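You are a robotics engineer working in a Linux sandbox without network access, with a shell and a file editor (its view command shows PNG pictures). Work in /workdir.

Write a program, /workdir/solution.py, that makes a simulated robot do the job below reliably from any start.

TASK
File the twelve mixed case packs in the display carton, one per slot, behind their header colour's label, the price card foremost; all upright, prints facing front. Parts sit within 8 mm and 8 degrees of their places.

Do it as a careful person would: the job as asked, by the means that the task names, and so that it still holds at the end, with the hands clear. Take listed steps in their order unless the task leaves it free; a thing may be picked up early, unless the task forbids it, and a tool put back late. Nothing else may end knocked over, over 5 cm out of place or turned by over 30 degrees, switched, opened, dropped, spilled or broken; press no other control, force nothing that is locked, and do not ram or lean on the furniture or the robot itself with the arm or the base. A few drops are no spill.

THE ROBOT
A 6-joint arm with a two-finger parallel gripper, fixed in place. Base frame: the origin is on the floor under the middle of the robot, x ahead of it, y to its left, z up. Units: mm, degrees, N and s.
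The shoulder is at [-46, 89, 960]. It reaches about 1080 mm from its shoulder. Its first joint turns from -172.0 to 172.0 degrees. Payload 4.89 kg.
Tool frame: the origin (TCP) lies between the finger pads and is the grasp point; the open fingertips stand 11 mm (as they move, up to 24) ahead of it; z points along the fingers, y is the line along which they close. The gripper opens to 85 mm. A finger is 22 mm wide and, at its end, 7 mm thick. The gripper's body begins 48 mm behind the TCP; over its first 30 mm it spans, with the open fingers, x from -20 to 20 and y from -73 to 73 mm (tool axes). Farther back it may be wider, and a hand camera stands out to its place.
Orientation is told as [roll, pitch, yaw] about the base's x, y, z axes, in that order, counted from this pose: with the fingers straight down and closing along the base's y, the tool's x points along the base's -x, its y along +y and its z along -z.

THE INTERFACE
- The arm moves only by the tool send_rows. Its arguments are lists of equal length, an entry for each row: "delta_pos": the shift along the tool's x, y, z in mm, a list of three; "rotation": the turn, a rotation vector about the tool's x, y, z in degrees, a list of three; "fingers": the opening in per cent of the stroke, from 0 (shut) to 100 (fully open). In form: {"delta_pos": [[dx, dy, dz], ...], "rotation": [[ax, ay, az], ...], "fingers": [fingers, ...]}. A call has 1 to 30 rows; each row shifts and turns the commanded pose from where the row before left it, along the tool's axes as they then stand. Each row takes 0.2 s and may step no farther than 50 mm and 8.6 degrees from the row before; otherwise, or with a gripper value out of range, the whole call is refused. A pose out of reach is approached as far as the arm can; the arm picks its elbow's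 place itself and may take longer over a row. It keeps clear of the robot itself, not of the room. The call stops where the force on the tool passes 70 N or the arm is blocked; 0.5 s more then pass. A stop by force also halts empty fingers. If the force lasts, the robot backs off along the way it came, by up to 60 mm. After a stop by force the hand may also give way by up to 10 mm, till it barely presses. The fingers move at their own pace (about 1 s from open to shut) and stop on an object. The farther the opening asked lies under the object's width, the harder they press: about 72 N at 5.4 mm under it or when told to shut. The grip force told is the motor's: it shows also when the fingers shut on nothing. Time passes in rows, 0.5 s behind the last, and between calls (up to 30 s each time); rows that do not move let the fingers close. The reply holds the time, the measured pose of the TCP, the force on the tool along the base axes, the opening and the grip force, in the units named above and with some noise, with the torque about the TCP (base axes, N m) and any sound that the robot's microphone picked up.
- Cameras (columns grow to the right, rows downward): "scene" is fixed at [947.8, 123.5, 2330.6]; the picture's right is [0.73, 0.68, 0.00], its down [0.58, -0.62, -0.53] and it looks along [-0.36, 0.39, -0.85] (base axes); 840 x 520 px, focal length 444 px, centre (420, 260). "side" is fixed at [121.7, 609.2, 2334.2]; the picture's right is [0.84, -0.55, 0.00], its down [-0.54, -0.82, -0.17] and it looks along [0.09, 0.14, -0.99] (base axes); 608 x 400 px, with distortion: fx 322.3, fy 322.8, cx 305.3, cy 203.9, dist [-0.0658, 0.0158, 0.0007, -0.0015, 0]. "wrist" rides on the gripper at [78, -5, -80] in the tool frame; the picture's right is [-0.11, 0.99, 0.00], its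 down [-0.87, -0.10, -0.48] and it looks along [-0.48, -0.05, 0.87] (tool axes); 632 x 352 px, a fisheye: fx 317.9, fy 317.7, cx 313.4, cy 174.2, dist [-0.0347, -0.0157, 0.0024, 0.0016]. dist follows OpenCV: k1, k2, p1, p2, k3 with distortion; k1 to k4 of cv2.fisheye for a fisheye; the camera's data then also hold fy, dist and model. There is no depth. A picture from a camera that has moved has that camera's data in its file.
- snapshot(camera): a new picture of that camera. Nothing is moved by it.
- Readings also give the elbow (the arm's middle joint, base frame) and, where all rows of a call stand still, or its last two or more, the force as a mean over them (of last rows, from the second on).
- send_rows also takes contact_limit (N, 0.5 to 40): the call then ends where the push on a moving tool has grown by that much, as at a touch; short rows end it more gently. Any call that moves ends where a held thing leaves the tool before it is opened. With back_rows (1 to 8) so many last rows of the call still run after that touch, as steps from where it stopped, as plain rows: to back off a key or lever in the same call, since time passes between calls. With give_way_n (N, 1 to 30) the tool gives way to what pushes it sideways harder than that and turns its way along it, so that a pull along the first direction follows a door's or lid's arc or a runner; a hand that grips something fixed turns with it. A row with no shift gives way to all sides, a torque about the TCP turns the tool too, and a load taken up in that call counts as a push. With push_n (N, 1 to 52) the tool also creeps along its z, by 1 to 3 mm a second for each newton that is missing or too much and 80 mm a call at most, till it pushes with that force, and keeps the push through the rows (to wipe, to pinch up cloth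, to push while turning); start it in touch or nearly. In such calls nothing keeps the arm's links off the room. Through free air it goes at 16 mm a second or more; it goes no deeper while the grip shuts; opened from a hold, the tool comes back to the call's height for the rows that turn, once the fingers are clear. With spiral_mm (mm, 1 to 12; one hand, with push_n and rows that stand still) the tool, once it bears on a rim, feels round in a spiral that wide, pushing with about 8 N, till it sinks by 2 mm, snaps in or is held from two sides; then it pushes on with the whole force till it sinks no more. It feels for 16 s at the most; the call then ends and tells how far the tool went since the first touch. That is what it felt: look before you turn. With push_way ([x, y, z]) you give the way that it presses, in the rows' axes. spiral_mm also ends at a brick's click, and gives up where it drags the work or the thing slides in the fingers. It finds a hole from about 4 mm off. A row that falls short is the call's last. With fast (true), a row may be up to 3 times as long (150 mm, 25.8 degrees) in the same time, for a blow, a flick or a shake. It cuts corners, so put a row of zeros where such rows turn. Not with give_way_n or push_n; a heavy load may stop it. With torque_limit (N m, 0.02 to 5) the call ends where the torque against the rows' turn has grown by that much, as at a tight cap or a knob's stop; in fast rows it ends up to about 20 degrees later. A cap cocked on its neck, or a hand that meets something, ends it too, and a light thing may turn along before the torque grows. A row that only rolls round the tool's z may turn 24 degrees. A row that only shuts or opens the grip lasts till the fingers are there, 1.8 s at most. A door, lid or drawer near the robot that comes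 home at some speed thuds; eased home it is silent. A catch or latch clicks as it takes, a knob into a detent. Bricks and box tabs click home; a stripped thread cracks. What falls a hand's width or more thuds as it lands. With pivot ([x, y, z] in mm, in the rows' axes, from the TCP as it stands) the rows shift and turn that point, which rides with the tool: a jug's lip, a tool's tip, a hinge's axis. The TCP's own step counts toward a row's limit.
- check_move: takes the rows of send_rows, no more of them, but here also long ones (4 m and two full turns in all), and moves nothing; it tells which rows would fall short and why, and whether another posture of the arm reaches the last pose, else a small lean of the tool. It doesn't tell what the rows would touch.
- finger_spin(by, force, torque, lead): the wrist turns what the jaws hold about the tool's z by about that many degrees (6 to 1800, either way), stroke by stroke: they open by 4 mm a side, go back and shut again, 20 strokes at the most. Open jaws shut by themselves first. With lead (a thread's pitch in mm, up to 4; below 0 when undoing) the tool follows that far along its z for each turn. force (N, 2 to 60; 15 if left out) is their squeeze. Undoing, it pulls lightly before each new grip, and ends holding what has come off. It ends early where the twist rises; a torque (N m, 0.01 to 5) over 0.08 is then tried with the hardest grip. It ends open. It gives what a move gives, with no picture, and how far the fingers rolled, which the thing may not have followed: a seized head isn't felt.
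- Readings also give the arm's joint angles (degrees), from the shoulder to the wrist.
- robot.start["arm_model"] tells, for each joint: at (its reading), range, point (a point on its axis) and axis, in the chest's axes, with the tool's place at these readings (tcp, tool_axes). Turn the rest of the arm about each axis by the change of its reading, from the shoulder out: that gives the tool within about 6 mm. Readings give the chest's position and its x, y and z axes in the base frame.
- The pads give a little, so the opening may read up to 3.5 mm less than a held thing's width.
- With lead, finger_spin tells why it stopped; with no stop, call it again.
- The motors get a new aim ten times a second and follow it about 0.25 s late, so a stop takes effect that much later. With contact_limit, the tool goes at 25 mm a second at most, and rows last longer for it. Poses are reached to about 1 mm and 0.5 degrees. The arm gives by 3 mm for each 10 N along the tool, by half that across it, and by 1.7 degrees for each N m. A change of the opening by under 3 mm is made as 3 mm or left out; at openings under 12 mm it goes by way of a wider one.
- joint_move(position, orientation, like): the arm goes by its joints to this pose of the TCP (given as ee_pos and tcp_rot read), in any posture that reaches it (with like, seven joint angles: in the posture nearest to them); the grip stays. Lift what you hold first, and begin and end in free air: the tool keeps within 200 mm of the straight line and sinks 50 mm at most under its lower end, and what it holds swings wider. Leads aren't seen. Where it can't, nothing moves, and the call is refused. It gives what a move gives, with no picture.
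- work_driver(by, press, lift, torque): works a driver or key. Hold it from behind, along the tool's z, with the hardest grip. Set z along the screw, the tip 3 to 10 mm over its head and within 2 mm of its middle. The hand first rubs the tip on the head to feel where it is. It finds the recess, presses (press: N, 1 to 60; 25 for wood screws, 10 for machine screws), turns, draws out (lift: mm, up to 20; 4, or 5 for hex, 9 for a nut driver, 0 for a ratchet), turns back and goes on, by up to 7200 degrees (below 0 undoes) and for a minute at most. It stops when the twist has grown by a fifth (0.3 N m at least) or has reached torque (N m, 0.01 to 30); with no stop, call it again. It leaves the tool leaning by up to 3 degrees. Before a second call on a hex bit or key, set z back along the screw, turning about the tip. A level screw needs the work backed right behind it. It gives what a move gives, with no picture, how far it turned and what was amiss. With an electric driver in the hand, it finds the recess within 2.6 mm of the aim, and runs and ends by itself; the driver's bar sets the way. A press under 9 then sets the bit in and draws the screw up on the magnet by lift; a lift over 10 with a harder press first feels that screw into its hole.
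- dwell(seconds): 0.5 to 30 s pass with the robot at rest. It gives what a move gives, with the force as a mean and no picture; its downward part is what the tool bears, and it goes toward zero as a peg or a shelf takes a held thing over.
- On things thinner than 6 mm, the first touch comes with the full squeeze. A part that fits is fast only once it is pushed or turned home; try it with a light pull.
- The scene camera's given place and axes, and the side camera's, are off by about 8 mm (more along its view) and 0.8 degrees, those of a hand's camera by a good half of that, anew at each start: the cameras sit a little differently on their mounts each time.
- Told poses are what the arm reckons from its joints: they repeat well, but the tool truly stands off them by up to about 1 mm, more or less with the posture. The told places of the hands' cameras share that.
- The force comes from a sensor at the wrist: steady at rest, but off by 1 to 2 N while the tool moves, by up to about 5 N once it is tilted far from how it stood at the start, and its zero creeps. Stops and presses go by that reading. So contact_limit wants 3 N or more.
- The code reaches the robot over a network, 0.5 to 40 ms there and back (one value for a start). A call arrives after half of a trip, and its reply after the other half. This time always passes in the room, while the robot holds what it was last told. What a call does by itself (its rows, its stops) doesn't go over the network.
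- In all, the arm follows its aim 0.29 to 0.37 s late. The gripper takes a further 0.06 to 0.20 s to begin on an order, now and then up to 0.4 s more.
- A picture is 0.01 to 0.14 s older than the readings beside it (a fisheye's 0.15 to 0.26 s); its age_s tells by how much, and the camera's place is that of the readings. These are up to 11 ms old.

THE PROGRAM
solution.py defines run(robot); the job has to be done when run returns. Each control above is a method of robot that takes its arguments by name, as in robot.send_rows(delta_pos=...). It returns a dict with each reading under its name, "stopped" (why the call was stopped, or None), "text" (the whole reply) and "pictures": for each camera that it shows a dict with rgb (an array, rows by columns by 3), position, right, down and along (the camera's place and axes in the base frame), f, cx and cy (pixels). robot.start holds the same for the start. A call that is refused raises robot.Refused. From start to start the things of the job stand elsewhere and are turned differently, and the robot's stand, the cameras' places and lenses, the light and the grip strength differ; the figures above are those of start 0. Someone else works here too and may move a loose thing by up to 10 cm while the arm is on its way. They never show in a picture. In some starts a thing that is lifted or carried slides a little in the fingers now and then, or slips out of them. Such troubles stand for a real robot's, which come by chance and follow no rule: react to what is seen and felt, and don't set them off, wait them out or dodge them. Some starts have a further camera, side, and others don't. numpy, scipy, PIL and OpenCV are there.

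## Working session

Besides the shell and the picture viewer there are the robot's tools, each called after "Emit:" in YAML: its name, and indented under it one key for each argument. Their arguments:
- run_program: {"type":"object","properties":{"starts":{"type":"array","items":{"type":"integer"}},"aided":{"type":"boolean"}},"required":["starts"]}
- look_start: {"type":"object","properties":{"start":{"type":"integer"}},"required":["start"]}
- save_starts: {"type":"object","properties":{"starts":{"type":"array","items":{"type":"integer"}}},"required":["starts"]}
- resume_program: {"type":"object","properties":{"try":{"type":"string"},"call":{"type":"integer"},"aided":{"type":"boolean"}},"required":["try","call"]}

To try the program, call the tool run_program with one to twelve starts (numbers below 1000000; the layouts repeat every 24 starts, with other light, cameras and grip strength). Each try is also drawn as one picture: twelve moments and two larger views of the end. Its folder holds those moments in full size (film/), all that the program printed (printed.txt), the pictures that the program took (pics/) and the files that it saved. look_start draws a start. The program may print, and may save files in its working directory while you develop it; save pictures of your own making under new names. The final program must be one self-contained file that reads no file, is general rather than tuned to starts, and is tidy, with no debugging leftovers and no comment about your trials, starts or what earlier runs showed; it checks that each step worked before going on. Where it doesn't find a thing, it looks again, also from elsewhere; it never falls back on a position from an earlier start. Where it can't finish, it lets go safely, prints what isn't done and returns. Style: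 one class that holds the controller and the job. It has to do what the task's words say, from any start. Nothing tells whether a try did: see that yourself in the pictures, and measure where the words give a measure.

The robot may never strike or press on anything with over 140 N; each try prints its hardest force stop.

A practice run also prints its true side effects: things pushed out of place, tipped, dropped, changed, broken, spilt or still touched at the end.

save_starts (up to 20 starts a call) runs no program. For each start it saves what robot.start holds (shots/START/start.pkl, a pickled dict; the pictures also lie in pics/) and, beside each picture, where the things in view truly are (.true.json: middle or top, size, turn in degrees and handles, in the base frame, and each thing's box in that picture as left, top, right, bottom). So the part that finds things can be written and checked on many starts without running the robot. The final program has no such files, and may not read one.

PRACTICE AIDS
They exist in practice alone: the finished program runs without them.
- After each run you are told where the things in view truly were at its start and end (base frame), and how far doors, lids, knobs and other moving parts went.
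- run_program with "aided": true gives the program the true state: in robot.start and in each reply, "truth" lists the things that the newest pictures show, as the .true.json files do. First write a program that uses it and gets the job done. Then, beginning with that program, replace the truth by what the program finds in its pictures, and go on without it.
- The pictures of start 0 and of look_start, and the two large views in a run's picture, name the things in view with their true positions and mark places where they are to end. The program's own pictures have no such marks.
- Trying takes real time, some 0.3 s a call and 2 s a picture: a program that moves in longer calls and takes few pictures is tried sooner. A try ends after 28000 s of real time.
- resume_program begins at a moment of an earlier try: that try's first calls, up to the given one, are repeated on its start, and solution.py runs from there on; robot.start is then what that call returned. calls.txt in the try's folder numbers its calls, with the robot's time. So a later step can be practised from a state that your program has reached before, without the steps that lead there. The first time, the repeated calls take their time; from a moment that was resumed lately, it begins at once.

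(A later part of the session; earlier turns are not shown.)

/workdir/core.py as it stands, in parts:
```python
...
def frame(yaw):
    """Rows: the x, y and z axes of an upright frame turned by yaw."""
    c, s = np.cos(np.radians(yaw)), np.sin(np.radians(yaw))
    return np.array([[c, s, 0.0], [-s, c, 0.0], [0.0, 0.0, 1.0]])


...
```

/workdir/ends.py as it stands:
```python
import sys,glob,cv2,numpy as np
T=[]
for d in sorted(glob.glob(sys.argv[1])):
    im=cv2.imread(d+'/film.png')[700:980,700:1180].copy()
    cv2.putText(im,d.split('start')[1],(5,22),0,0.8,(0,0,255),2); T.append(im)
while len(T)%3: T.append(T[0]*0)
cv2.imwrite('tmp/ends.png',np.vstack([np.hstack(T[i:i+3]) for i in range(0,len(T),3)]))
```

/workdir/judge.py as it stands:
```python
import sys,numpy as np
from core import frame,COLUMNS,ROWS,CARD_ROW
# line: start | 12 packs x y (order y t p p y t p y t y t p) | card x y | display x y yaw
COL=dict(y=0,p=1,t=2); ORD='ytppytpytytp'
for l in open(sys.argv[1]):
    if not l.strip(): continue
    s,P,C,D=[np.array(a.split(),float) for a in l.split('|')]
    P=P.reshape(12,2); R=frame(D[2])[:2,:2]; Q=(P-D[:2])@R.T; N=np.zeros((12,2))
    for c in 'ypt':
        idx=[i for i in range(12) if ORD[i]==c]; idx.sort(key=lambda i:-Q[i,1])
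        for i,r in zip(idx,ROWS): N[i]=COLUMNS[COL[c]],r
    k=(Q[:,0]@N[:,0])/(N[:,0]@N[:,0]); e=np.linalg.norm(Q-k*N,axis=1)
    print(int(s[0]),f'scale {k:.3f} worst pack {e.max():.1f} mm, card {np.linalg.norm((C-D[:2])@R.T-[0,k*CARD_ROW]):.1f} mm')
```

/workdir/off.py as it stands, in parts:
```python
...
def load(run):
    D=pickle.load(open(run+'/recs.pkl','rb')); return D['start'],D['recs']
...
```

View /workdir/tmp/ends.png

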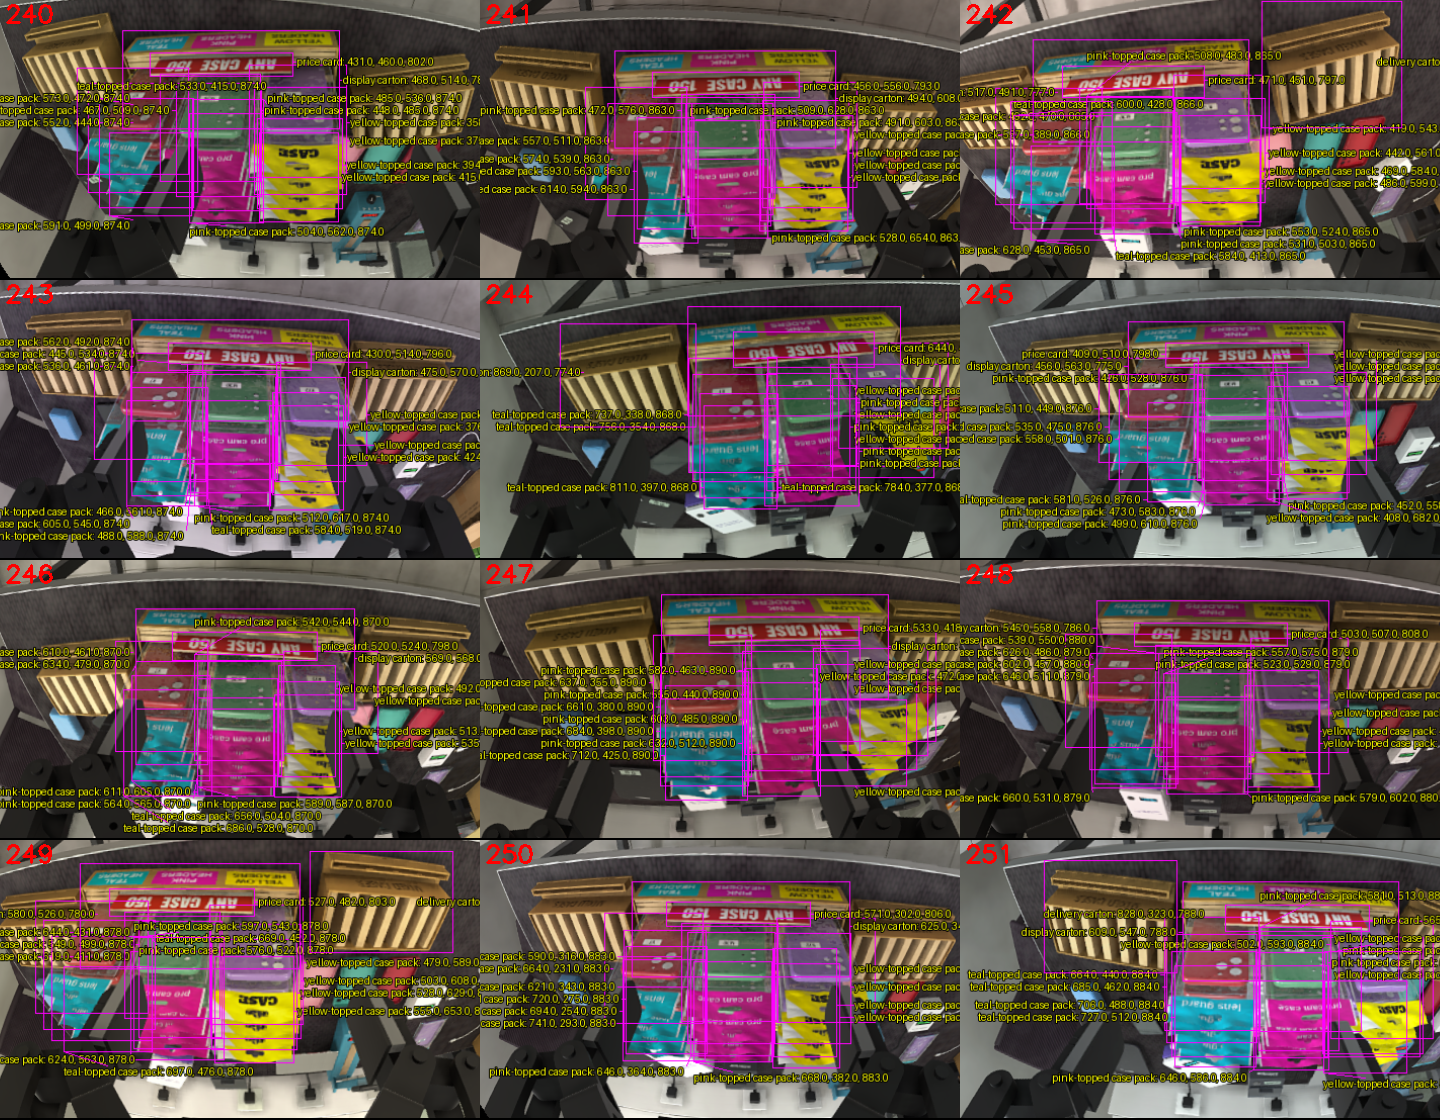

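Emit:
run_program:
  starts: [1212,2413,3614,4815,6016,7217,8418,9619,10820,12021,13222,14423]

```text
start 1212: the program ran to its end; ended at 1117 s after 562 calls; force stops 0; side effects: none; picture: runs/024_start1212/film.png
truly, at the start (base frame, mm): yellow-topped case pack middle [839.0, 302.0, 865.0], turned -123.0 degrees; teal-topped case pack middle [895.0, 266.0, 865.0], turned -123.0 degrees; pink-topped case pack middle [250.0, 717.0, 865.0], turned 53.0 degrees; pink-topped case pack middle [867.0, 284.0, 865.0], turned -123.0 degrees; yellow-topped case pack middle [330.0, 657.0, 865.0], turned 53.0 degrees; teal-topped case pack middle [382.0, 616.0, 865.0], turned 53.0 degrees; pink-topped case pack middle [754.0, 356.0, 865.0], turned -123.0 degrees; yellow-topped case pack middle [276.0, 698.0, 865.0], turned 53.0 degrees; teal-topped case pack middle [810.0, 320.0, 865.0], turned -123.0 degrees; yellow-topped case pack middle [302.0, 678.0, 865.0], turned 53.0 degrees; teal-topped case pack middle [355.0, 637.0, 865.0], turned 53.0 degrees; pink-topped case pack middle [782.0, 338.0, 865.0], turned -123.0 degrees; price card middle [777.0, 244.0, 794.0], turned -33.0 degrees; display carton middle [569.0, 477.0, 773.0], turned -29.0 degrees; delivery carton middle [308.0, 651.0, 773.0], turned -37.0 degrees
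truly, at the end (base frame, mm): yellow-topped case pack middle [504.0, 581.0, 865.0], turned -29.0 degrees; teal-topped case pack middle [647.0, 393.0, 865.0], turned -29.0 degrees; pink-topped case pack middle [565.0, 471.0, 865.0], turned -29.0 degrees; pink-topped case pack middle [549.0, 438.0, 865.0], turned -29.0 degrees; yellow-topped case pack middle [485.0, 546.0, 865.0], turned -29.0 degrees; teal-topped case pack middle [671.0, 443.0, 865.0], turned -29.0 degrees; pink-topped case pack middle [598.0, 528.0, 865.0], turned -29.0 degrees; yellow-topped case pack middle [459.0, 499.0, 865.0], turned -29.0 degrees; teal-topped case pack middle [687.0, 470.0, 865.0], turned -29.0 degrees; yellow-topped case pack middle [474.0, 526.0, 865.0], turned -29.0 degrees; teal-topped case pack middle [656.0, 417.0, 865.0], turned -29.0 degrees; pink-topped case pack middle [581.0, 498.0, 865.0], turned -28.0 degrees; price card middle [538.0, 421.0, 794.0], turned -29.0 degrees; display carton middle [569.0, 477.0, 773.0], turned -29.0 degrees; delivery carton middle [812.0, 298.0, 773.0], turned -33.0 degrees
Everything is filed.

start 2413: the program ran to its end; ended at 1361 s after 655 calls; force stops 0; side effects: none; picture: runs/024_start2413/film.png
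truly, at the start (base frame, mm): yellow-topped case pack middle [230.0, 743.0, 875.0], turned 51.0 degrees; teal-topped case pack middle [290.0, 695.0, 875.0], turned 51.0 degrees; pink-topped case pack middle [313.0, 676.0, 875.0], turned -129.0 degrees; pink-topped case pack middle [202.0, 765.0, 875.0], turned 51.0 degrees; yellow-topped case pack middle [345.0, 650.0, 875.0], turned 51.0 degrees; teal-topped case pack middle [262.0, 717.0, 875.0], turned -129.0 degrees; pink-topped case pack middle [744.0, 255.0, 875.0], turned 51.0 degrees; yellow-topped case pack middle [684.0, 303.0, 875.0], turned -129.0 degrees; teal-topped case pack middle [712.0, 281.0, 875.0], turned -129.0 degrees; yellow-topped case pack middle [795.0, 214.0, 875.0], turned 51.0 degrees; teal-topped case pack middle [767.0, 237.0, 875.0], turned -129.0 degrees; pink-topped case pack middle [656.0, 325.0, 875.0], turned -129.0 degrees; price card middle [673.0, 199.0, 799.0], turned -39.0 degrees; display carton middle [492.0, 482.0, 777.0], turned -37.0 degrees
truly, at the end (base frame, mm): yellow-topped case pack middle [395.0, 545.0, 875.0], turned -37.0 degrees; teal-topped case pack middle [599.0, 436.0, 875.0], turned -36.0 degrees; pink-topped case pack middle [489.0, 477.0, 875.0], turned -37.0 degrees; pink-topped case pack middle [470.0, 452.0, 875.0], turned -37.0 degrees; yellow-topped case pack middle [415.0, 570.0, 875.0], turned -37.0 degrees; teal-topped case pack middle [580.0, 410.0, 875.0], turned -37.0 degrees; pink-topped case pack middle [507.0, 506.0, 875.0], turned -37.0 degrees; yellow-topped case pack middle [439.0, 601.0, 875.0], turned -37.0 degrees; teal-topped case pack middle [614.0, 458.0, 875.0], turned -37.0 degrees; yellow-topped case pack middle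 [378.0, 519.0, 875.0], turned -36.0 degrees; teal-topped case pack middle [556.0, 379.0, 875.0], turned -37.0 degrees; pink-topped case pack middle [530.0, 534.0, 875.0], turned -37.0 degrees; price card middle [452.0, 427.0, 799.0], turned -37.0 degrees; display carton middle [492.0, 482.0, 777.0], turned -37.0 degrees
Everything is filed.

start 3614: the program ran to its end; ended at 997 s after 517 calls; force stops 0; side effects: none; picture: runs/024_start3614/film.png
truly, at the start (base frame, mm): yellow-topped case pack middle [751.0, 339.0, 864.0], turned -141.0 degrees; teal-topped case pack middle [667.0, 445.0, 864.0], turned -142.0 degrees; pink-topped case pack middle [231.0, 808.0, 864.0], turned 35.0 degrees; pink-topped case pack middle [709.0, 392.0, 864.0], turned -141.0 degrees; yellow-topped case pack middle [730.0, 365.0, 864.0], turned -141.0 degrees; teal-topped case pack middle [290.0, 725.0, 864.0], turned 35.0 degrees; pink-topped case pack middle [251.0, 780.0, 864.0], turned 35.0 degrees; yellow-topped case pack middle [688.0, 419.0, 864.0], turned -141.0 degrees; teal-topped case pack middle [270.0, 753.0, 864.0], turned 35.0 degrees; yellow-topped case pack middle [211.0, 836.0, 864.0], turned 35.0 degrees; teal-topped case pack middle [772.0, 312.0, 864.0], turned -141.0 degrees; pink-topped case pack middle [192.0, 864.0, 864.0], turned 35.0 degrees; price card middle [652.0, 329.0, 792.0], turned -51.0 degrees; display carton middle [463.0, 585.0, 771.0], turned -54.0 degrees; delivery carton middle [228.0, 781.0, 771.0], turned -55.0 degrees; packed phone case middle [643.0, 730.0, 748.0], turned -32.0 degrees
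truly, at the end (base frame, mm): yellow-topped case pack middle [367.0, 649.0, 864.0], turned -53.0 degrees; teal-topped case pack middle [575.0, 531.0, 864.0], turned -54.0 degrees; pink-topped case pack middle [458.0, 581.0, 864.0], turned -54.0 degrees; pink-topped case pack middle [509.0, 619.0, 864.0], turned -53.0 degrees; yellow-topped case pack middle [419.0, 688.0, 864.0], turned -54.0 degrees; teal-topped case pack middle [547.0, 513.0, 864.0], turned -54.0 degrees; pink-topped case pack middle [484.0, 601.0, 864.0], turned -53.0 degrees; yellow-topped case pack middle [442.0, 704.0, 864.0], turned -53.0 degrees; teal-topped case pack middle [522.0, 492.0, 864.0], turned -53.0 degrees; yellow-topped case pack middle [390.0, 667.0, 864.0], turned -54.0 degrees; teal-topped case pack middle [496.0, 475.0, 864.0], turned -53.0 degrees; pink-topped case pack middle [428.0, 561.0, 864.0], turned -54.0 degrees; price card middle [411.0, 546.0, 792.0], turned -53.0 degrees; display carton middle [463.0, 585.0, 771.0], turned -54.0 degrees
Everything is filed.

start 4815: the program ran to its end; ended at 1003 s after 512 calls; force stops 0; side effects: none; picture: runs/024_start4815/film.png
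truly, at the start (base frame, mm): yellow-topped case pack middle [155.0, 864.0, 863.0], turned 55.0 degrees; teal-topped case pack middle [268.0, 784.0, 863.0], turned 55.0 degrees; pink-topped case pack middle [738.0, 379.0, 863.0], turned -133.0 degrees; pink-topped case pack middle [291.0, 767.0, 863.0], turned 55.0 degrees; yellow-topped case pack middle [209.0, 826.0, 863.0], turned 55.0 degrees; teal-topped case pack middle [236.0, 806.0, 863.0], turned 55.0 degrees; pink-topped case pack middle [669.0, 444.0, 863.0], turned -133.0 degrees; yellow-topped case pack middle [645.0, 467.0, 863.0], turned -133.0 degrees; teal-topped case pack middle [718.0, 398.0, 863.0], turned -133.0 degrees; yellow-topped case pack middle [767.0, 352.0, 863.0], turned -133.0 degrees; teal-topped case pack middle [186.0, 842.0, 863.0], turned 55.0 degrees; pink-topped case pack middle [694.0, 421.0, 863.0], turned -133.0 degrees; price card middle [647.0, 351.0, 791.0], turned -43.0 degrees; delivery carton middle [692.0, 399.0, 770.0], turned -43.0 degrees
truly, at the end (base frame, mm): yellow-topped case pack middle [359.0, 652.0, 863.0], turned -50.0 degrees; teal-topped case pack middle [522.0, 510.0, 863.0], turned -50.0 degrees; pink-topped case pack middle [410.0, 555.0, 863.0], turned -50.0 degrees; pink-topped case pack middle [434.0, 575.0, 863.0], turned -50.0 degrees; yellow-topped case pack middle [387.0, 675.0, 863.0], turned -50.0 degrees; teal-topped case pack middle [503.0, 492.0, 863.0], turned -50.0 degrees; pink-topped case pack middle [481.0, 615.0, 863.0], turned -50.0 degrees; yellow-topped case pack middle [411.0, 696.0, 863.0], turned -50.0 degrees; teal-topped case pack middle [546.0, 531.0, 863.0], turned -50.0 degrees; yellow-topped case pack middle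 [336.0, 634.0, 863.0], turned -50.0 degrees; teal-topped case pack middle [480.0, 473.0, 863.0], turned -50.0 degrees; pink-topped case pack middle [452.0, 592.0, 863.0], turned -50.0 degrees; price card middle [387.0, 537.0, 791.0], turned -50.0 degrees; display carton middle [437.0, 579.0, 770.0], turned -50.0 degrees; delivery carton middle [215.0, 800.0, 770.0], turned -35.0 degrees
Everything is filed.

start 6016: the program ran to its end; ended at 1012 s after 532 calls; force stops 0; side effects: none; picture: runs/024_start6016/film.png
truly, at the start (base frame, mm): yellow-topped case pack middle [288.0, 764.0, 863.0], turned 43.0 degrees; teal-topped case pack middle [353.0, 695.0, 863.0], turned 43.0 degrees; pink-topped case pack middle [335.0, 713.0, 863.0], turned 43.0 degrees; pink-topped case pack middle [823.0, 298.0, 863.0], turned 44.0 degrees; yellow-topped case pack middle [886.0, 234.0, 863.0], turned 44.0 degrees; teal-topped case pack middle [374.0, 672.0, 863.0], turned 43.0 degrees; pink-topped case pack middle [865.0, 255.0, 863.0], turned -136.0 degrees; yellow-topped case pack middle [312.0, 739.0, 863.0], turned -137.0 degrees; teal-topped case pack middle [777.0, 346.0, 863.0], turned -136.0 degrees; yellow-topped case pack middle [398.0, 646.0, 863.0], turned 43.0 degrees; teal-topped case pack middle [799.0, 323.0, 863.0], turned -136.0 degrees; pink-topped case pack middle [847.0, 274.0, 863.0], turned 44.0 degrees; price card middle [778.0, 233.0, 796.0], turned -46.0 degrees
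truly, at the end (base frame, mm): yellow-topped case pack middle [499.0, 549.0, 863.0], turned -57.0 degrees; teal-topped case pack middle [583.0, 365.0, 863.0], turned -57.0 degrees; pink-topped case pack middle [553.0, 465.0, 863.0], turned -57.0 degrees; pink-topped case pack middle [598.0, 494.0, 863.0], turned -57.0 degrees; yellow-topped case pack middle [470.0, 530.0, 863.0], turned -57.0 degrees; teal-topped case pack middle [608.0, 381.0, 863.0], turned -57.0 degrees; pink-topped case pack middle [525.0, 447.0, 863.0], turned -57.0 degrees; yellow-topped case pack middle [518.0, 562.0, 863.0], turned -57.0 degrees; teal-topped case pack middle [655.0, 412.0, 863.0], turned -57.0 degrees; yellow-topped case pack middle [548.0, 581.0, 863.0], turned -57.0 degrees; teal-topped case pack middle [630.0, 396.0, 863.0], turned -57.0 degrees; pink-topped case pack middle [574.0, 478.0, 863.0], turned -57.0 degrees; price card middle [506.0, 434.0, 796.0], turned -57.0 degrees; display carton middle [557.0, 467.0, 776.0], turned -57.0 degrees; delivery carton middle [332.0, 693.0, 776.0], turned -47.0 degrees
Everything is filed.

start 7217: the program ran to its end; ended at 1021 s after 524 calls; force stops 0; side effects: none; picture: runs/024_start7217/film.png
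truly, at the start (base frame, mm): yellow-topped case pack middle [227.0, 805.0, 874.0], turned 40.0 degrees; teal-topped case pack middle [249.0, 778.0, 874.0], turned 40.0 degrees; pink-topped case pack middle [809.0, 239.0, 874.0], turned -136.0 degrees; pink-topped case pack middle [293.0, 725.0, 874.0], turned 40.0 degrees; yellow-topped case pack middle [688.0, 362.0, 874.0], turned 44.0 degrees; teal-topped case pack middle [717.0, 332.0, 874.0], turned -135.0 degrees; pink-topped case pack middle [765.0, 283.0, 874.0], turned 44.0 degrees; yellow-topped case pack middle [337.0, 672.0, 874.0], turned 40.0 degrees; teal-topped case pack middle [276.0, 746.0, 874.0], turned 40.0 degrees; yellow-topped case pack middle [737.0, 313.0, 874.0], turned 44.0 degrees; teal-topped case pack middle [785.0, 263.0, 874.0], turned -136.0 degrees; pink-topped case pack middle [315.0, 699.0, 874.0], turned -140.0 degrees; price card middle [690.0, 238.0, 800.0], turned -46.0 degrees; delivery carton middle [738.0, 285.0, 778.0], turned -46.0 degrees
truly, at the end (base frame, mm): yellow-topped case pack middle [400.0, 545.0, 874.0], turned -36.0 degrees; teal-topped case pack middle [598.0, 440.0, 874.0], turned -36.0 degrees; pink-topped case pack middle [492.0, 481.0, 874.0], turned -36.0 degrees; pink-topped case pack middle [509.0, 505.0, 874.0], turned -36.0 degrees; yellow-topped case pack middle [462.0, 628.0, 874.0], turned -36.0 degrees; teal-topped case pack middle [640.0, 498.0, 874.0], turned -36.0 degrees; pink-topped case pack middle [549.0, 563.0, 874.0], turned -36.0 degrees; yellow-topped case pack middle [423.0, 575.0, 874.0], turned -36.0 degrees; teal-topped case pack middle [621.0, 472.0, 874.0], turned -36.0 degrees; yellow-topped case pack middle [442.0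, 601.0, 874.0], turned -36.0 degrees; teal-topped case pack middle [579.0, 413.0, 874.0], turned -36.0 degrees; pink-topped case pack middle [528.0, 532.0, 874.0], turned -36.0 degrees; price card middle [476.0, 459.0, 800.0], turned -36.0 degrees; display carton middle [515.0, 515.0, 778.0], turned -36.0 degrees
Everything is filed.

start 8418: the program ran to its end; ended at 1233 s after 625 calls; force stops 0; side effects: none; picture: runs/024_start8418/film.png
truly, at the start (base frame, mm): yellow-topped case pack middle [278.0, 752.0, 859.0], turned 30.0 degrees; teal-topped case pack middle [293.0, 725.0, 859.0], turned 30.0 degrees; pink-topped case pack middle [246.0, 807.0, 859.0], turned 30.0 degrees; pink-topped case pack middle [309.0, 698.0, 859.0], turned 30.0 degrees; yellow-topped case pack middle [262.0, 780.0, 859.0], turned 30.0 degrees; teal-topped case pack middle [230.0, 834.0, 859.0], turned 30.0 degrees; pink-topped case pack middle [677.0, 388.0, 859.0], turned -132.0 degrees; yellow-topped case pack middle [771.0, 304.0, 859.0], turned -132.0 degrees; teal-topped case pack middle [724.0, 346.0, 859.0], turned -132.0 degrees; yellow-topped case pack middle [747.0, 325.0, 859.0], turned -132.0 degrees; teal-topped case pack middle [700.0, 367.0, 859.0], turned -132.0 degrees; pink-topped case pack middle [794.0, 283.0, 859.0], turned -132.0 degrees; price card middle [686.0, 276.0, 792.0], turned -42.0 degrees; display carton middle [503.0, 527.0, 772.0], turned -33.0 degrees
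truly, at the end (base frame, mm): yellow-topped case pack middle [435.0, 604.0, 859.0], turned -33.0 degrees; teal-topped case pack middle [588.0, 468.0, 859.0], turned -33.0 degrees; pink-topped case pack middle [503.0, 522.0, 859.0], turned -33.0 degrees; pink-topped case pack middle [515.0, 540.0, 859.0], turned -33.0 degrees; yellow-topped case pack middle [419.0, 579.0, 859.0], turned -33.0 degrees; teal-topped case pack middle [566.0, 436.0, 859.0], turned -33.0 degrees; pink-topped case pack middle [536.0, 572.0, 859.0], turned -33.0 degrees; yellow-topped case pack middle [401.0, 553.0, 859.0], turned -33.0 degrees; teal-topped case pack middle [602.0, 491.0, 859.0], turned -33.0 degrees; yellow-topped case pack middle [451.0, 628.0, 859.0], turned -33.0 degrees; teal-topped case pack middle [619.0, 516.0, 859.0], turned -33.0 degrees; pink-topped case pack middle [484.0, 493.0, 859.0], turned -33.0 degrees; price card middle [471.0, 475.0, 792.0], turned -33.0 degrees; display carton middle [504.0, 526.0, 772.0], turned -33.0 degrees
Everything is filed.

start 9619: the program ran to its end; ended at 1019 s after 542 calls; force stops 0; side effects: none; picture: runs/024_start9619/film.png
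truly, at the start (base frame, mm): yellow-topped case pack middle [861.0, 202.0, 862.0], turned -143.0 degrees; teal-topped case pack middle [884.0, 171.0, 862.0], turned -143.0 degrees; pink-topped case pack middle [422.0, 672.0, 862.0], turned 38.0 degrees; pink-topped case pack middle [442.0, 646.0, 862.0], turned 38.0 degrees; yellow-topped case pack middle [919.0, 124.0, 862.0], turned 37.0 degrees; teal-topped case pack middle [482.0, 595.0, 862.0], turned 38.0 degrees; pink-topped case pack middle [462.0, 621.0, 862.0], turned -142.0 degrees; yellow-topped case pack middle [845.0, 224.0, 862.0], turned -143.0 degrees; teal-topped case pack middle [385.0, 719.0, 862.0], turned 38.0 degrees; yellow-topped case pack middle [822.0, 254.0, 862.0], turned 37.0 degrees; teal-topped case pack middle [900.0, 150.0, 862.0], turned -143.0 degrees; pink-topped case pack middle [401.0, 698.0, 862.0], turned -142.0 degrees; price card middle [807.0, 138.0, 792.0], turned -53.0 degrees; display carton middle [602.0, 398.0, 772.0], turned -47.0 degrees; delivery carton middle [420.0, 646.0, 772.0], turned -52.0 degrees
truly, at the end (base frame, mm): yellow-topped case pack middle [526.0, 470.0, 862.0], turned -47.0 degrees; teal-topped case pack middle [715.0, 362.0, 862.0], turned -47.0 degrees; pink-topped case pack middle [598.0, 395.0, 862.0], turned -47.0 degrees; pink-topped case pack middle [621.0, 414.0, 862.0], turned -47.0 degrees; yellow-topped case pack middle [500.0, 444.0, 862.0], turned -47.0 degrees; teal-topped case pack middle [692.0, 339.0, 862.0], turned -47.0 degrees; pink-topped case pack middle [641.0, 435.0, 862.0], turned -47.0 degrees; yellow-topped case pack middle [547.0, 488.0, 862.0], turned -47.0 degrees; teal-topped case pack middle [670.0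, 318.0, 862.0], turned -47.0 degrees; yellow-topped case pack middle [567.0, 508.0, 862.0], turned -47.0 degrees; teal-topped case pack middle [644.0, 293.0, 862.0], turned -47.0 degrees; pink-topped case pack middle [575.0, 370.0, 862.0], turned -47.0 degrees; price card middle [555.0, 354.0, 792.0], turned -47.0 degrees; display carton middle [602.0, 398.0, 772.0], turned -47.0 degrees; delivery carton middle [420.0, 646.0, 772.0], turned -52.0 degrees
Everything is filed.

start 10820: the program ran to its end; ended at 1019 s after 525 calls; force stops 0; side effects: none; picture: runs/024_start10820/film.png
truly, at the start (base frame, mm): yellow-topped case pack middle [311.0, 816.0, 882.0], turned 49.0 degrees; teal-topped case pack middle [339.0, 792.0, 882.0], turned 49.0 degrees; pink-topped case pack middle [366.0, 768.0, 882.0], turned 49.0 degrees; pink-topped case pack middle [394.0, 744.0, 882.0], turned 49.0 degrees; yellow-topped case pack middle [422.0, 720.0, 882.0], turned 49.0 degrees; teal-topped case pack middle [449.0, 697.0, 882.0], turned 49.0 degrees; pink-topped case pack middle [809.0, 330.0, 882.0], turned -132.0 degrees; yellow-topped case pack middle [782.0, 355.0, 882.0], turned -132.0 degrees; teal-topped case pack middle [755.0, 379.0, 882.0], turned -132.0 degrees; yellow-topped case pack middle [864.0, 281.0, 882.0], turned -132.0 degrees; teal-topped case pack middle [836.0, 306.0, 882.0], turned -132.0 degrees; pink-topped case pack middle [891.0, 256.0, 882.0], turned -132.0 degrees; price card middle [765.0, 249.0, 804.0], turned -42.0 degrees; display carton middle [580.0, 514.0, 781.0], turned -42.0 degrees; delivery carton middle [365.0, 744.0, 781.0], turned -41.0 degrees
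truly, at the end (base frame, mm): yellow-topped case pack middle [491.0, 588.0, 882.0], turned -42.0 degrees; teal-topped case pack middle [636.0, 401.0, 882.0], turned -42.0 degrees; pink-topped case pack middle [572.0, 506.0, 882.0], turned -42.0 degrees; pink-topped case pack middle [600.0, 535.0, 882.0], turned -42.0 degrees; yellow-topped case pack middle [510.0, 608.0, 882.0], turned -42.0 degrees; teal-topped case pack middle [664.0, 432.0, 882.0], turned -42.0 degrees; pink-topped case pack middle [619.0, 554.0, 882.0], turned -42.0 degrees; yellow-topped case pack middle [532.0, 636.0, 882.0], turned -42.0 degrees; teal-topped case pack middle [710.0, 483.0, 882.0], turned -42.0 degrees; yellow-topped case pack middle [466.0, 565.0, 882.0], turned -42.0 degrees; teal-topped case pack middle [681.0, 453.0, 882.0], turned -42.0 degrees; pink-topped case pack middle [553.0, 485.0, 882.0], turned -42.0 degrees; price card middle [533.0, 461.0, 804.0], turned -42.0 degrees; display carton middle [580.0, 514.0, 781.0], turned -42.0 degrees
Everything is filed.

start 12021: the program ran to its end; ended at 1039 s after 513 calls; force stops 0; side effects: none; picture: runs/024_start12021/film.png
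truly, at the start (base frame, mm): yellow-topped case pack middle [772.0, 287.0, 869.0], turned 51.0 degrees; teal-topped case pack middle [720.0, 330.0, 869.0], turned 51.0 degrees; pink-topped case pack middle [227.0, 733.0, 869.0], turned 33.0 degrees; pink-topped case pack middle [668.0, 372.0, 869.0], turned 51.0 degrees; yellow-topped case pack middle [642.0, 393.0, 869.0], turned 51.0 degrees; teal-topped case pack middle [264.0, 677.0, 869.0], turned 33.0 degrees; pink-topped case pack middle [282.0, 649.0, 869.0], turned -147.0 degrees; yellow-topped case pack middle [694.0, 351.0, 869.0], turned -129.0 degrees; teal-topped case pack middle [245.0, 705.0, 869.0], turned -147.0 degrees; yellow-topped case pack middle [208.0, 761.0, 869.0], turned -147.0 degrees; teal-topped case pack middle [190.0, 789.0, 869.0], turned -147.0 degrees; pink-topped case pack middle [746.0, 308.0, 869.0], turned -129.0 degrees; price card middle [657.0, 274.0, 798.0], turned -39.0 degrees; delivery carton middle [698.0, 324.0, 777.0], turned -39.0 degrees
truly, at the end (base frame, mm): yellow-topped case pack middle [352.0, 562.0, 869.0], turned -47.0 degrees; teal-topped case pack middle [565.0, 469.0, 869.0], turned -47.0 degrees; pink-topped case pack middle [447.0, 504.0, 869.0], turned -48.0 degrees; pink-topped case pack middle [498.0, 551.0, 869.0], turned -47.0 degrees; yellow-topped case pack middle [424.0, 630.0, 869.0], turned -47.0 degrees; teal-topped case pack middle [542.0, 447.0, 869.0], turned -47.0 degrees; pink-topped case pack middle [471.0, 527.0, 869.0], turned -47.0 degrees; yellow-topped case pack middle [402.0, 610.0, 869.0], turned -47.0 degrees; teal-topped case pack middle [521.0, 427.0, 869.0], turned -47.0 degrees; yellow-topped case pack middle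 [378.0, 588.0, 869.0], turned -47.0 degrees; teal-topped case pack middle [497.0, 406.0, 869.0], turned -47.0 degrees; pink-topped case pack middle [428.0, 487.0, 869.0], turned -47.0 degrees; price card middle [406.0, 469.0, 798.0], turned -47.0 degrees; display carton middle [454.0, 512.0, 777.0], turned -47.0 degrees; delivery carton middle [223.0, 707.0, 777.0], turned -57.0 degrees
Everything is filed.

start 13222: the program ran to its end; ended at 991 s after 511 calls; force stops 0; side effects: none; picture: runs/024_start13222/film.png
truly, at the start (base frame, mm): yellow-topped case pack middle [677.0, 348.0, 871.0], turned -116.0 degrees; teal-topped case pack middle [647.0, 363.0, 871.0], turned -116.0 degrees; pink-topped case pack middle [737.0, 320.0, 871.0], turned -116.0 degrees; pink-topped case pack middle [767.0, 305.0, 871.0], turned -116.0 degrees; yellow-topped case pack middle [337.0, 685.0, 871.0], turned 36.0 degrees; teal-topped case pack middle [317.0, 711.0, 871.0], turned 36.0 degrees; pink-topped case pack middle [239.0, 818.0, 871.0], turned 36.0 degrees; yellow-topped case pack middle [708.0, 334.0, 871.0], turned -116.0 degrees; teal-topped case pack middle [797.0, 290.0, 871.0], turned -116.0 degrees; yellow-topped case pack middle [279.0, 764.0, 871.0], turned 36.0 degrees; teal-topped case pack middle [298.0, 738.0, 871.0], turned 36.0 degrees; pink-topped case pack middle [259.0, 791.0, 871.0], turned 36.0 degrees; price card middle [690.0, 251.0, 801.0], turned -26.0 degrees; delivery carton middle [272.0, 744.0, 780.0], turned -54.0 degrees; display carton middle [489.0, 539.0, 780.0], turned -47.0 degrees
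truly, at the end (base frame, mm): yellow-topped case pack middle [460.0, 655.0, 871.0], turned -47.0 degrees; teal-topped case pack middle [599.0, 497.0, 871.0], turned -47.0 degrees; pink-topped case pack middle [532.0, 578.0, 871.0], turned -47.0 degrees; pink-topped case pack middle [459.0, 513.0, 872.0], turned -47.0 degrees; yellow-topped case pack middle [413.0, 613.0, 871.0], turned -47.0 degrees; teal-topped case pack middle [582.0, 480.0, 871.0], turned -47.0 degrees; pink-topped case pack middle [487.0, 535.0, 871.0], turned -47.0 degrees; yellow-topped case pack middle [434.0, 635.0, 871.0], turned -47.0 degrees; teal-topped case pack middle [537.0, 436.0, 871.0], turned -47.0 degrees; yellow-topped case pack middle [391.0, 591.0, 871.0], turned -47.0 degrees; teal-topped case pack middle [555.0, 456.0, 872.0], turned -47.0 degrees; pink-topped case pack middle [504.0, 552.0, 871.0], turned -47.0 degrees; price card middle [442.0, 495.0, 801.0], turned -47.0 degrees; display carton middle [489.0, 539.0, 780.0], turned -47.0 degrees; delivery carton middle [718.0, 309.0, 780.0], turned -26.0 degrees
Everything is filed.

start 14423: the program ran to its end; ended at 1276 s after 647 calls; force stops 0; side effects: none; picture: runs/024_start14423/film.png
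truly, at the start (base frame, mm): yellow-topped case pack middle [392.0, 774.0, 860.0], turned 57.0 degrees; teal-topped case pack middle [364.0, 792.0, 860.0], turned 57.0 degrees; pink-topped case pack middle [420.0, 756.0, 860.0], turned 57.0 degrees; pink-topped case pack middle [853.0, 369.0, 860.0], turned -151.0 degrees; yellow-topped case pack middle [475.0, 720.0, 860.0], turned 57.0 degrees; teal-topped case pack middle [503.0, 702.0, 860.0], turned 57.0 degrees; pink-topped case pack middle [901.0, 282.0, 860.0], turned -151.0 degrees; yellow-topped case pack middle [920.0, 248.0, 860.0], turned -151.0 degrees; teal-topped case pack middle [885.0, 311.0, 860.0], turned -151.0 degrees; yellow-topped case pack middle [448.0, 738.0, 860.0], turned 57.0 degrees; teal-topped case pack middle [869.0, 340.0, 860.0], turned -151.0 degrees; pink-topped case pack middle [933.0, 224.0, 860.0], turned -151.0 degrees; price card middle [823.0, 254.0, 790.0], turned -61.0 degrees; delivery carton middle [422.0, 734.0, 769.0], turned -33.0 degrees; display carton middle [646.0, 492.0, 769.0], turned -42.0 degrees
truly, at the end (base frame, mm): yellow-topped case pack middle [563.0, 558.0, 860.0], turned -42.0 degrees; teal-topped case pack middle [699.0, 389.0, 860.0], turned -42.0 degrees; pink-topped case pack middle [643.0, 487.0, 860.0], turned -42.0 degrees; pink-topped case pack middle [680.0, 532.0, 860.0], turned -42.0 degrees; yellow-topped case pack middle [606.0, 604.0, 860.0], turned -42.0 degrees; teal-topped case pack middle [718.0, 413.0, 860.0], turned -42.0 degrees; pink-topped case pack middle [658.0, 507.0, 860.0], turned -42.0 degrees; yellow-topped case pack middle [542.0, 535.0, 860.0], turned -42.0 degrees; teal-topped case pack middle [742.0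, 440.0, 860.0], turned -42.0 degrees; yellow-topped case pack middle [581.0, 577.0, 860.0], turned -42.0 degrees; teal-topped case pack middle [763.0, 465.0, 860.0], turned -42.0 degrees; pink-topped case pack middle [617.0, 460.0, 860.0], turned -42.0 degrees; price card middle [602.0, 443.0, 790.0], turned -42.0 degrees; display carton middle [645.0, 491.0, 769.0], turned -42.0 degrees
Everything is filed.
```

```bash
cd /workdir && cat > tmp/ends024.txt <<'EOF'
1212|504 581 647 393 565 471 549 438 485 546 671 443 598 528 459 499 687 470 474 526 656 417 581 498|538 421|569 477 -29
2413|395 545 599 436 489 477 470 452 415 570 580 410 507 506 439 601 614 458 378 519 556 379 530 534|452 427|492 482 -37
3614|367 649 575 531 458 581 509 619 419 688 547 513 484 601 442 704 522 492 390 667 496 475 428 561|411 546|463 585 -54
4815|359 652 522 510 410 555 434 575 387 675 503 492 481 615 411 696 546 531 336 634 480 473 452 592|387 537|437 579 -50
6016|499 549 583 365 553 465 598 494 470 530 608 381 525 447 518 562 655 412 548 581 630 396 574 478|506 434|557 467 -57
7217|400 545 598 440 492 481 509 505 462 628 640 498 549 563 423 575 621 472 442 601 579 413 528 532|476 459|515 515 -36
8418|435 604 588 468 503 522 515 540 419 579 566 436 536 572 401 553 602 491 451 628 619 516 484 493|471 475|504 526 -33
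9619|526 470 715 362 598 395 621 414 500 444 692 339 641 435 547 488 670 318 567 508 644 293 575 370|555 354|602 398 -47
10820|491 588 636 401 572 506 600 535 510 608 664 432 619 554 532 636 710 483 466 565 681 453 553 485|533 461|580 514 -42
12021|352 562 565 469 447 504 498 551 424 630 542 447 471 527 402 610 521 427 378 588 497 406 428 487|406 469|454 512 -47
13222|460 655 599 497 532 578 459 513 413 613 582 480 487 535 434 635 537 436 391 591 555 456 504 552|442 495|489 539 -47
14423|563 558 699 389 643 487 680 532 606 604 718 413 658 507 542 535 742 440 581 577 763 465 617 460|602 443|645 491 -42
EOF
python3 judge.py tmp/ends024.txt; python3 ends.py 'runs/024_*'
cat > seq.py <<'EOF'
import glob,json,numpy as np,re
from core import frame,wrap
D={int(l.split('|')[0]):np.array(l.split('|')[3].split(),float) for f in('tmp/ends023.txt','tmp/ends024.txt') for l in open(f)}
def pics(s):
    d=glob.glob(f'runs/02[34]_start{s}')[0]; out=[]
    for f in sorted(glob.glob(d+'/pics/*_wrist.json'),key=lambda f:int(re.findall(r'(\d+)_wrist',f)[0])):
        j=json.load(open(f)); p=frame(D[s][2])@(np.array(j['position'])-[*D[s][:2],0]); r=frame(D[s][2])@np.array(j['right'])
        out.append((f[:-5],p,np.degrees(np.arctan2(r[1],r[0]))))
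    return d,out
if __name__=='__main__':
    for s in D:
        d,P=pics(s); print(s,'saved',len(P),'snapshots',open(d+'/calls.txt').read().count('snapshot'),end='; ')
    print()
    for f,p,a in pics(247)[1][:34]: print(f[-9:-6],p.round(),round(a),end=' | ')
EOF
python3 seq.py; cut -d' ' -f4- runs/02[34]_*/calls.txt | sort | uniq -c
```

```text
1212 scale 0.989 worst pack 6.0 mm, card 1.3 mm
2413 scale 1.052 worst pack 6.1 mm, card 1.8 mm
3614 scale 1.008 worst pack 3.0 mm, card 1.8 mm
4815 scale 0.992 worst pack 5.3 mm, card 0.2 mm
6016 scale 0.926 worst pack 3.9 mm, card 0.4 mm
7217 scale 1.024 worst pack 3.7 mm, card 1.5 mm
8418 scale 0.935 worst pack 6.2 mm, card 1.0 mm
9619 scale 0.965 worst pack 4.6 mm, card 0.7 mm
10820 scale 1.082 worst pack 5.8 mm, card 0.8 mm
12021 scale 0.992 worst pack 5.5 mm, card 1.6 mm
13222 scale 0.983 worst pack 5.0 mm, card 0.5 mm
14423 scale 0.981 worst pack 5.3 mm, card 0.3 mm
240 saved 83 snapshots 82; 241 saved 85 snapshots 84; 242 saved 87 snapshots 86; 243 saved 82 snapshots 81; 244 saved 92 snapshots 91; 245 saved 82 snapshots 81; 246 saved 83 snapshots 82; 247 saved 89 snapshots 88; 248 saved 91 snapshots 90; 249 saved 82 snapshots 81; 250 saved 84 snapshots 83; 251 saved 88 snapshots 87; 1212 saved 87 snapshots 86; 2413 saved 88 snapshots 87; 3614 saved 84 snapshots 83; 4815 saved 82 snapshots 81; 6016 saved 83 snapshots 82; 7217 saved 86 snapshots 85; 8418 saved 85 snapshots 84; 9619 saved 86 snapshots 85; 10820 saved 83 snapshots 82; 12021 saved 82 snapshots 81; 13222 saved 83 snapshots 82; 14423 saved 90 snapshots 89; 
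000 [  23. -184. 1129.] 135 | 004 [ -33. -250. 1245.] 174 | 009 [  -4.  -61. 1189.] 178 | 013 [-129.  -32. 1168.] 89 | 017 [-183. -191. 1129.] 140 | 021 [ 111.  -47. 1160.] -91 | 024 [ 179. -194. 1129.] -140 | 028 [  16. -308. 1115.] -179 | 033 [-432.  -92. 1160.] 178 | 037 [-223.  -78. 1160.] 178 | 040 [-330. -305. 1107.] -180 | 046 [-425.  -89. 1159.] 178 | 051 [-287. -251. 1128.] 180 | 056 [ -87.   -4. 1129.] -91 | 060 [ 233.  -78. 1159.] 178 | 063 [ 379.  -98. 1161.] -179 | 068 [ 186. -182. 1194.] -179 | 072 [ 331. -318. 1106.] -177 | 075 [  41. -149. 1133.] 133 | 080 [ 229.  -85. 1154.] -179 | 093 [  85. -134. 1230.] -91 | 096 [  86.   54. 1192.] -91 | 121 [-1.000e+00 -1.300e+02  1.134e+03] 180 | 124 [  79. -146. 1133.] 133 | 127 [ 266.  -83. 1154.] -179 | 139 [  84. -132. 1229.] -91 | 143 [  87.   19. 1190.] -91 | 170 [-1.000e+00 -1.630e+02  1.134e+03] 180 | 173 [ 115. -146. 1133.] 133 | 176 [ 303.  -82. 1154.] -179 | 188 [ -32. -130. 1231.] -91 | 191 [ -32.   56. 1192.] -91 | 214 [-119. -128. 1133.] 180 | 218 [ 152. -145. 1134.] 132 |    2295 dwell
   9194 send_rows
   2023 snapshot
```

View /workdir/tmp/ends.png

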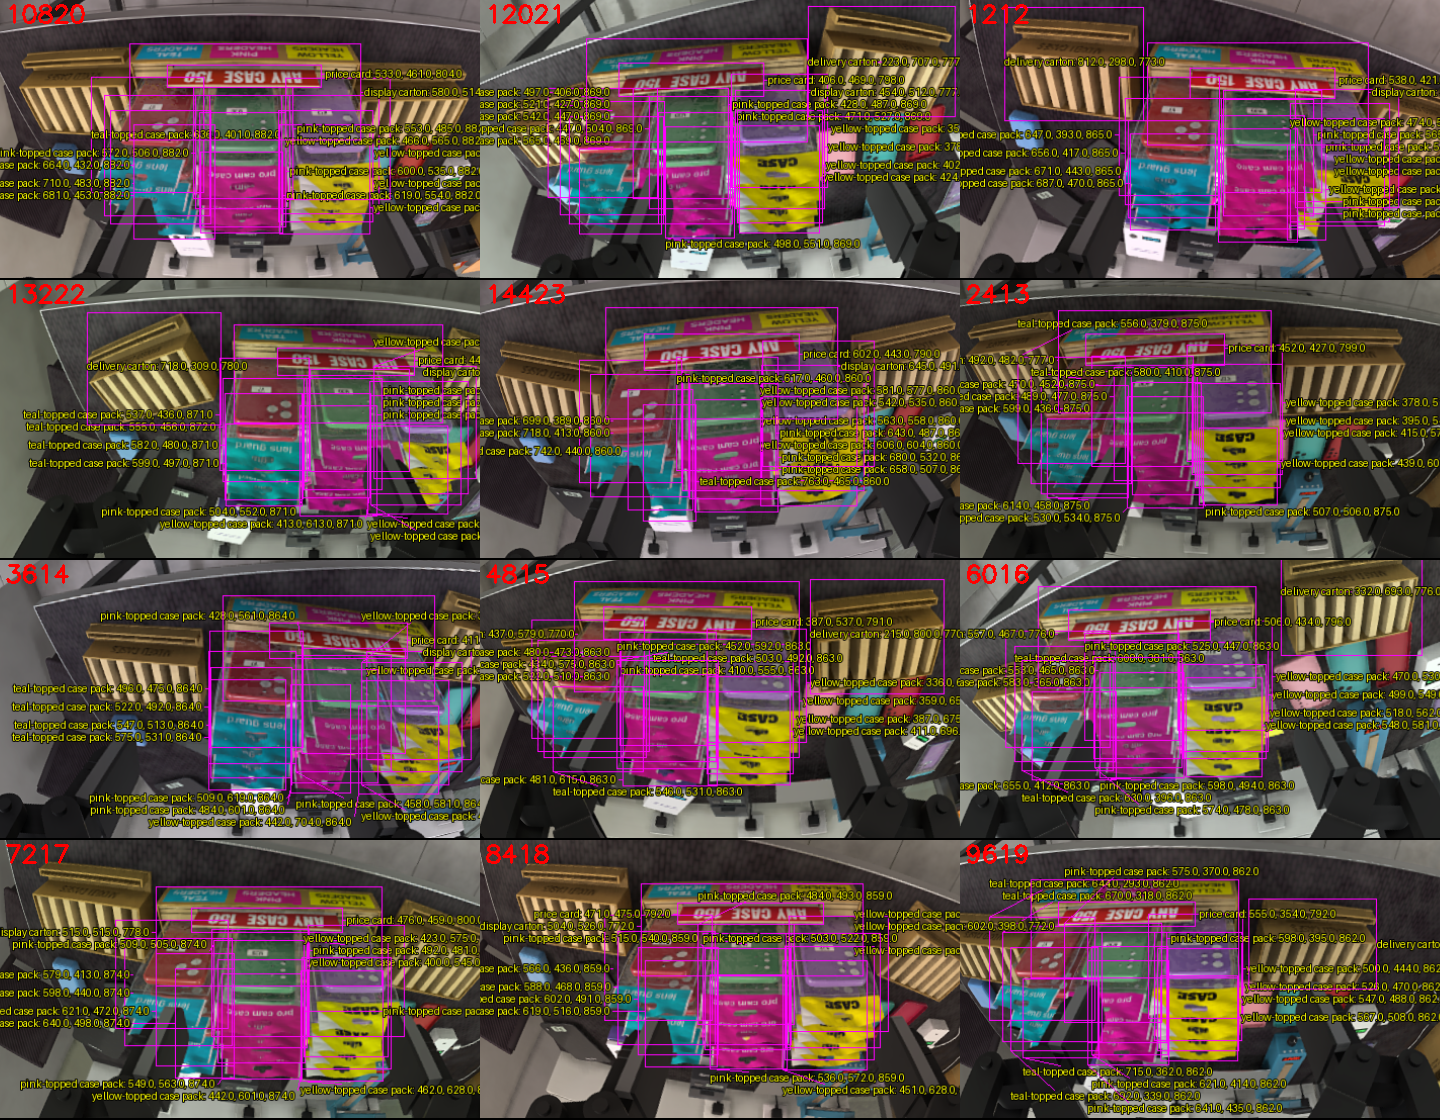

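```bash
cd /workdir && cat > seq2.py <<'EOF'
from seq import *
def code(p,a):
    a=abs(a)
    if a<105: return 'h'          # held over the display
    if a<155: return 'i'          # reading a pack in a delivery carton
    return 'g' if abs(p[0])>165 else 'v'
if __name__=='__main__':
  for s in D:
    d,P=pics(s); c=''.join(code(p,a) for f,p,a in P); k=c.index('i',8)
    items=re.findall(r'[^v]*v+',c[k:]); odd=[]; pos=k
    for it in items:
        if it not in('ighhv','gghhv'): odd.append(f"{it}@{P[pos][0][-9:-6]}")
        pos+=len(it)
    print(s,len(items),odd)
EOF
python3 seq2.py
```

```text
240 13 []
241 13 ['ggggghhv@233']
242 13 ['ighhgghhvv@190', 'hhvv@274', 'ighhhv@300', 'ighhhv@509']
243 13 []
244 13 ['ighhhhv@074', 'ggggghhv@274', 'ighhhv@407', 'igiighhv@528']
245 13 []
246 13 []
247 13 ['gggggggghhv@260']
248 13 ['ighhhhv@072', 'ighhvvv@152', 'ighhhhv@197', 'ighhhv@266', 'ighhvvv@578']
249 13 []
250 13 ['ighhhhv@343']
251 13 ['ighhhv@201', 'ighhhv@504', 'igiighhv@598']
1212 13 ['ighhhhhv@193', 'ighhhv@569']
2413 13 ['ighhhhhhhv@225']
3614 13 ['ighhvvv@111']
4815 13 []
6016 13 []
7217 13 ['igiighhv@305']
8418 13 ['iiiiigggighhhv@036', 'gihhv@318', 'gihhv@359', 'gihhv@404', 'gihhv@446', 'gihhv@483', 'gihhv@523', 'ighhhhv@565']
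9619 13 ['ighhighhv@154', 'gghhvv@229', 'hhvv@281']
10820 13 []
12021 13 []
13222 13 []
14423 13 ['ighhhhhv@165', 'igiighhv@463', 'ighhhv@650']
```

```bash
cd /workdir && cat > seq3.py <<'EOF'
from seq2 import *
import cv2
def after(s,n): return [x for x in pics(s)[1] if int(x[0][-9:-6])>=n]
for s,n,k in((241,233,6),(244,274,6),(247,260,9),(8418,30,18)):
    print(s,[(f[-9:-6],int(p[0]),int(p[1]),round(a)) for f,p,a in after(s,n)[:k]])
def tile(f):
    im=cv2.imread(f+'.png')[::-1,::-1][:,76:556].copy(); cv2.putText(im,f.split('start')[1].replace('/pics/',' '),(5,20),0,0.6,(0,0,255),2); return im
cv2.imwrite('tmp/a.png',np.vstack([np.hstack([tile(x[0]) for x in after(s,n)[4:7]]) for s,n in((248,152),(248,578),(3614,111))]))
T=[tile(after(s,n)[2][0]) for s,n in((241,233),(244,274),(247,260),(244,528),(251,598),(7217,305),(14423,463))]+[tile(after(247,260)[5][0])]
cv2.imwrite('tmp/b.png',cv2.resize(np.vstack([np.hstack(T[:4]),np.hstack(T[4:])]),None,fx=.75,fy=.75,interpolation=cv2.INTER_AREA))
EOF
python3 seq3.py
```

```text
241 [('233', 264, -309, 170), ('236', 291, -178, 168), ('250', 265, -307, 170), ('253', 264, -307, 170), ('256', 291, -179, 168), ('267', -76, -65, 89)]
244 [('274', 300, -298, 175), ('279', 297, -164, 175), ('292', 299, -299, 175), ('295', 299, -299, 175), ('299', 297, -163, 175), ('310', -78, -62, 83)]
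247 [('260', 330, -318, -177), ('264', 324, -171, -179), ('280', 330, -317, -177), ('283', 330, -318, -177), ('287', 324, -171, -179), ('296', 324, -171, -179), ('309', 325, -171, -179), ('319', 324, -171, -180), ('330', -87, -65, 89)]
8418 [('033', -379, -60, 179), ('036', -285, -37, 153), ('040', -455, -172, 151), ('044', -433, 13, 152), ('048', -399, -148, 152), ('053', -153, -32, -118), ('057', 201, -64, 179), ('060', 376, -128, 170), ('064', 257, -307, 169), ('067', 42, -116, 119), ('071', 211, -96, 170), ('088', 81, -160, -91), ('092', 84, 55, -92), ('104', 84, 56, -91), ('136', 0, -111, 178), ('139', 74, -124, 119), ('142', 242, -100, 170), ('154', 181, -159, -92)]
```

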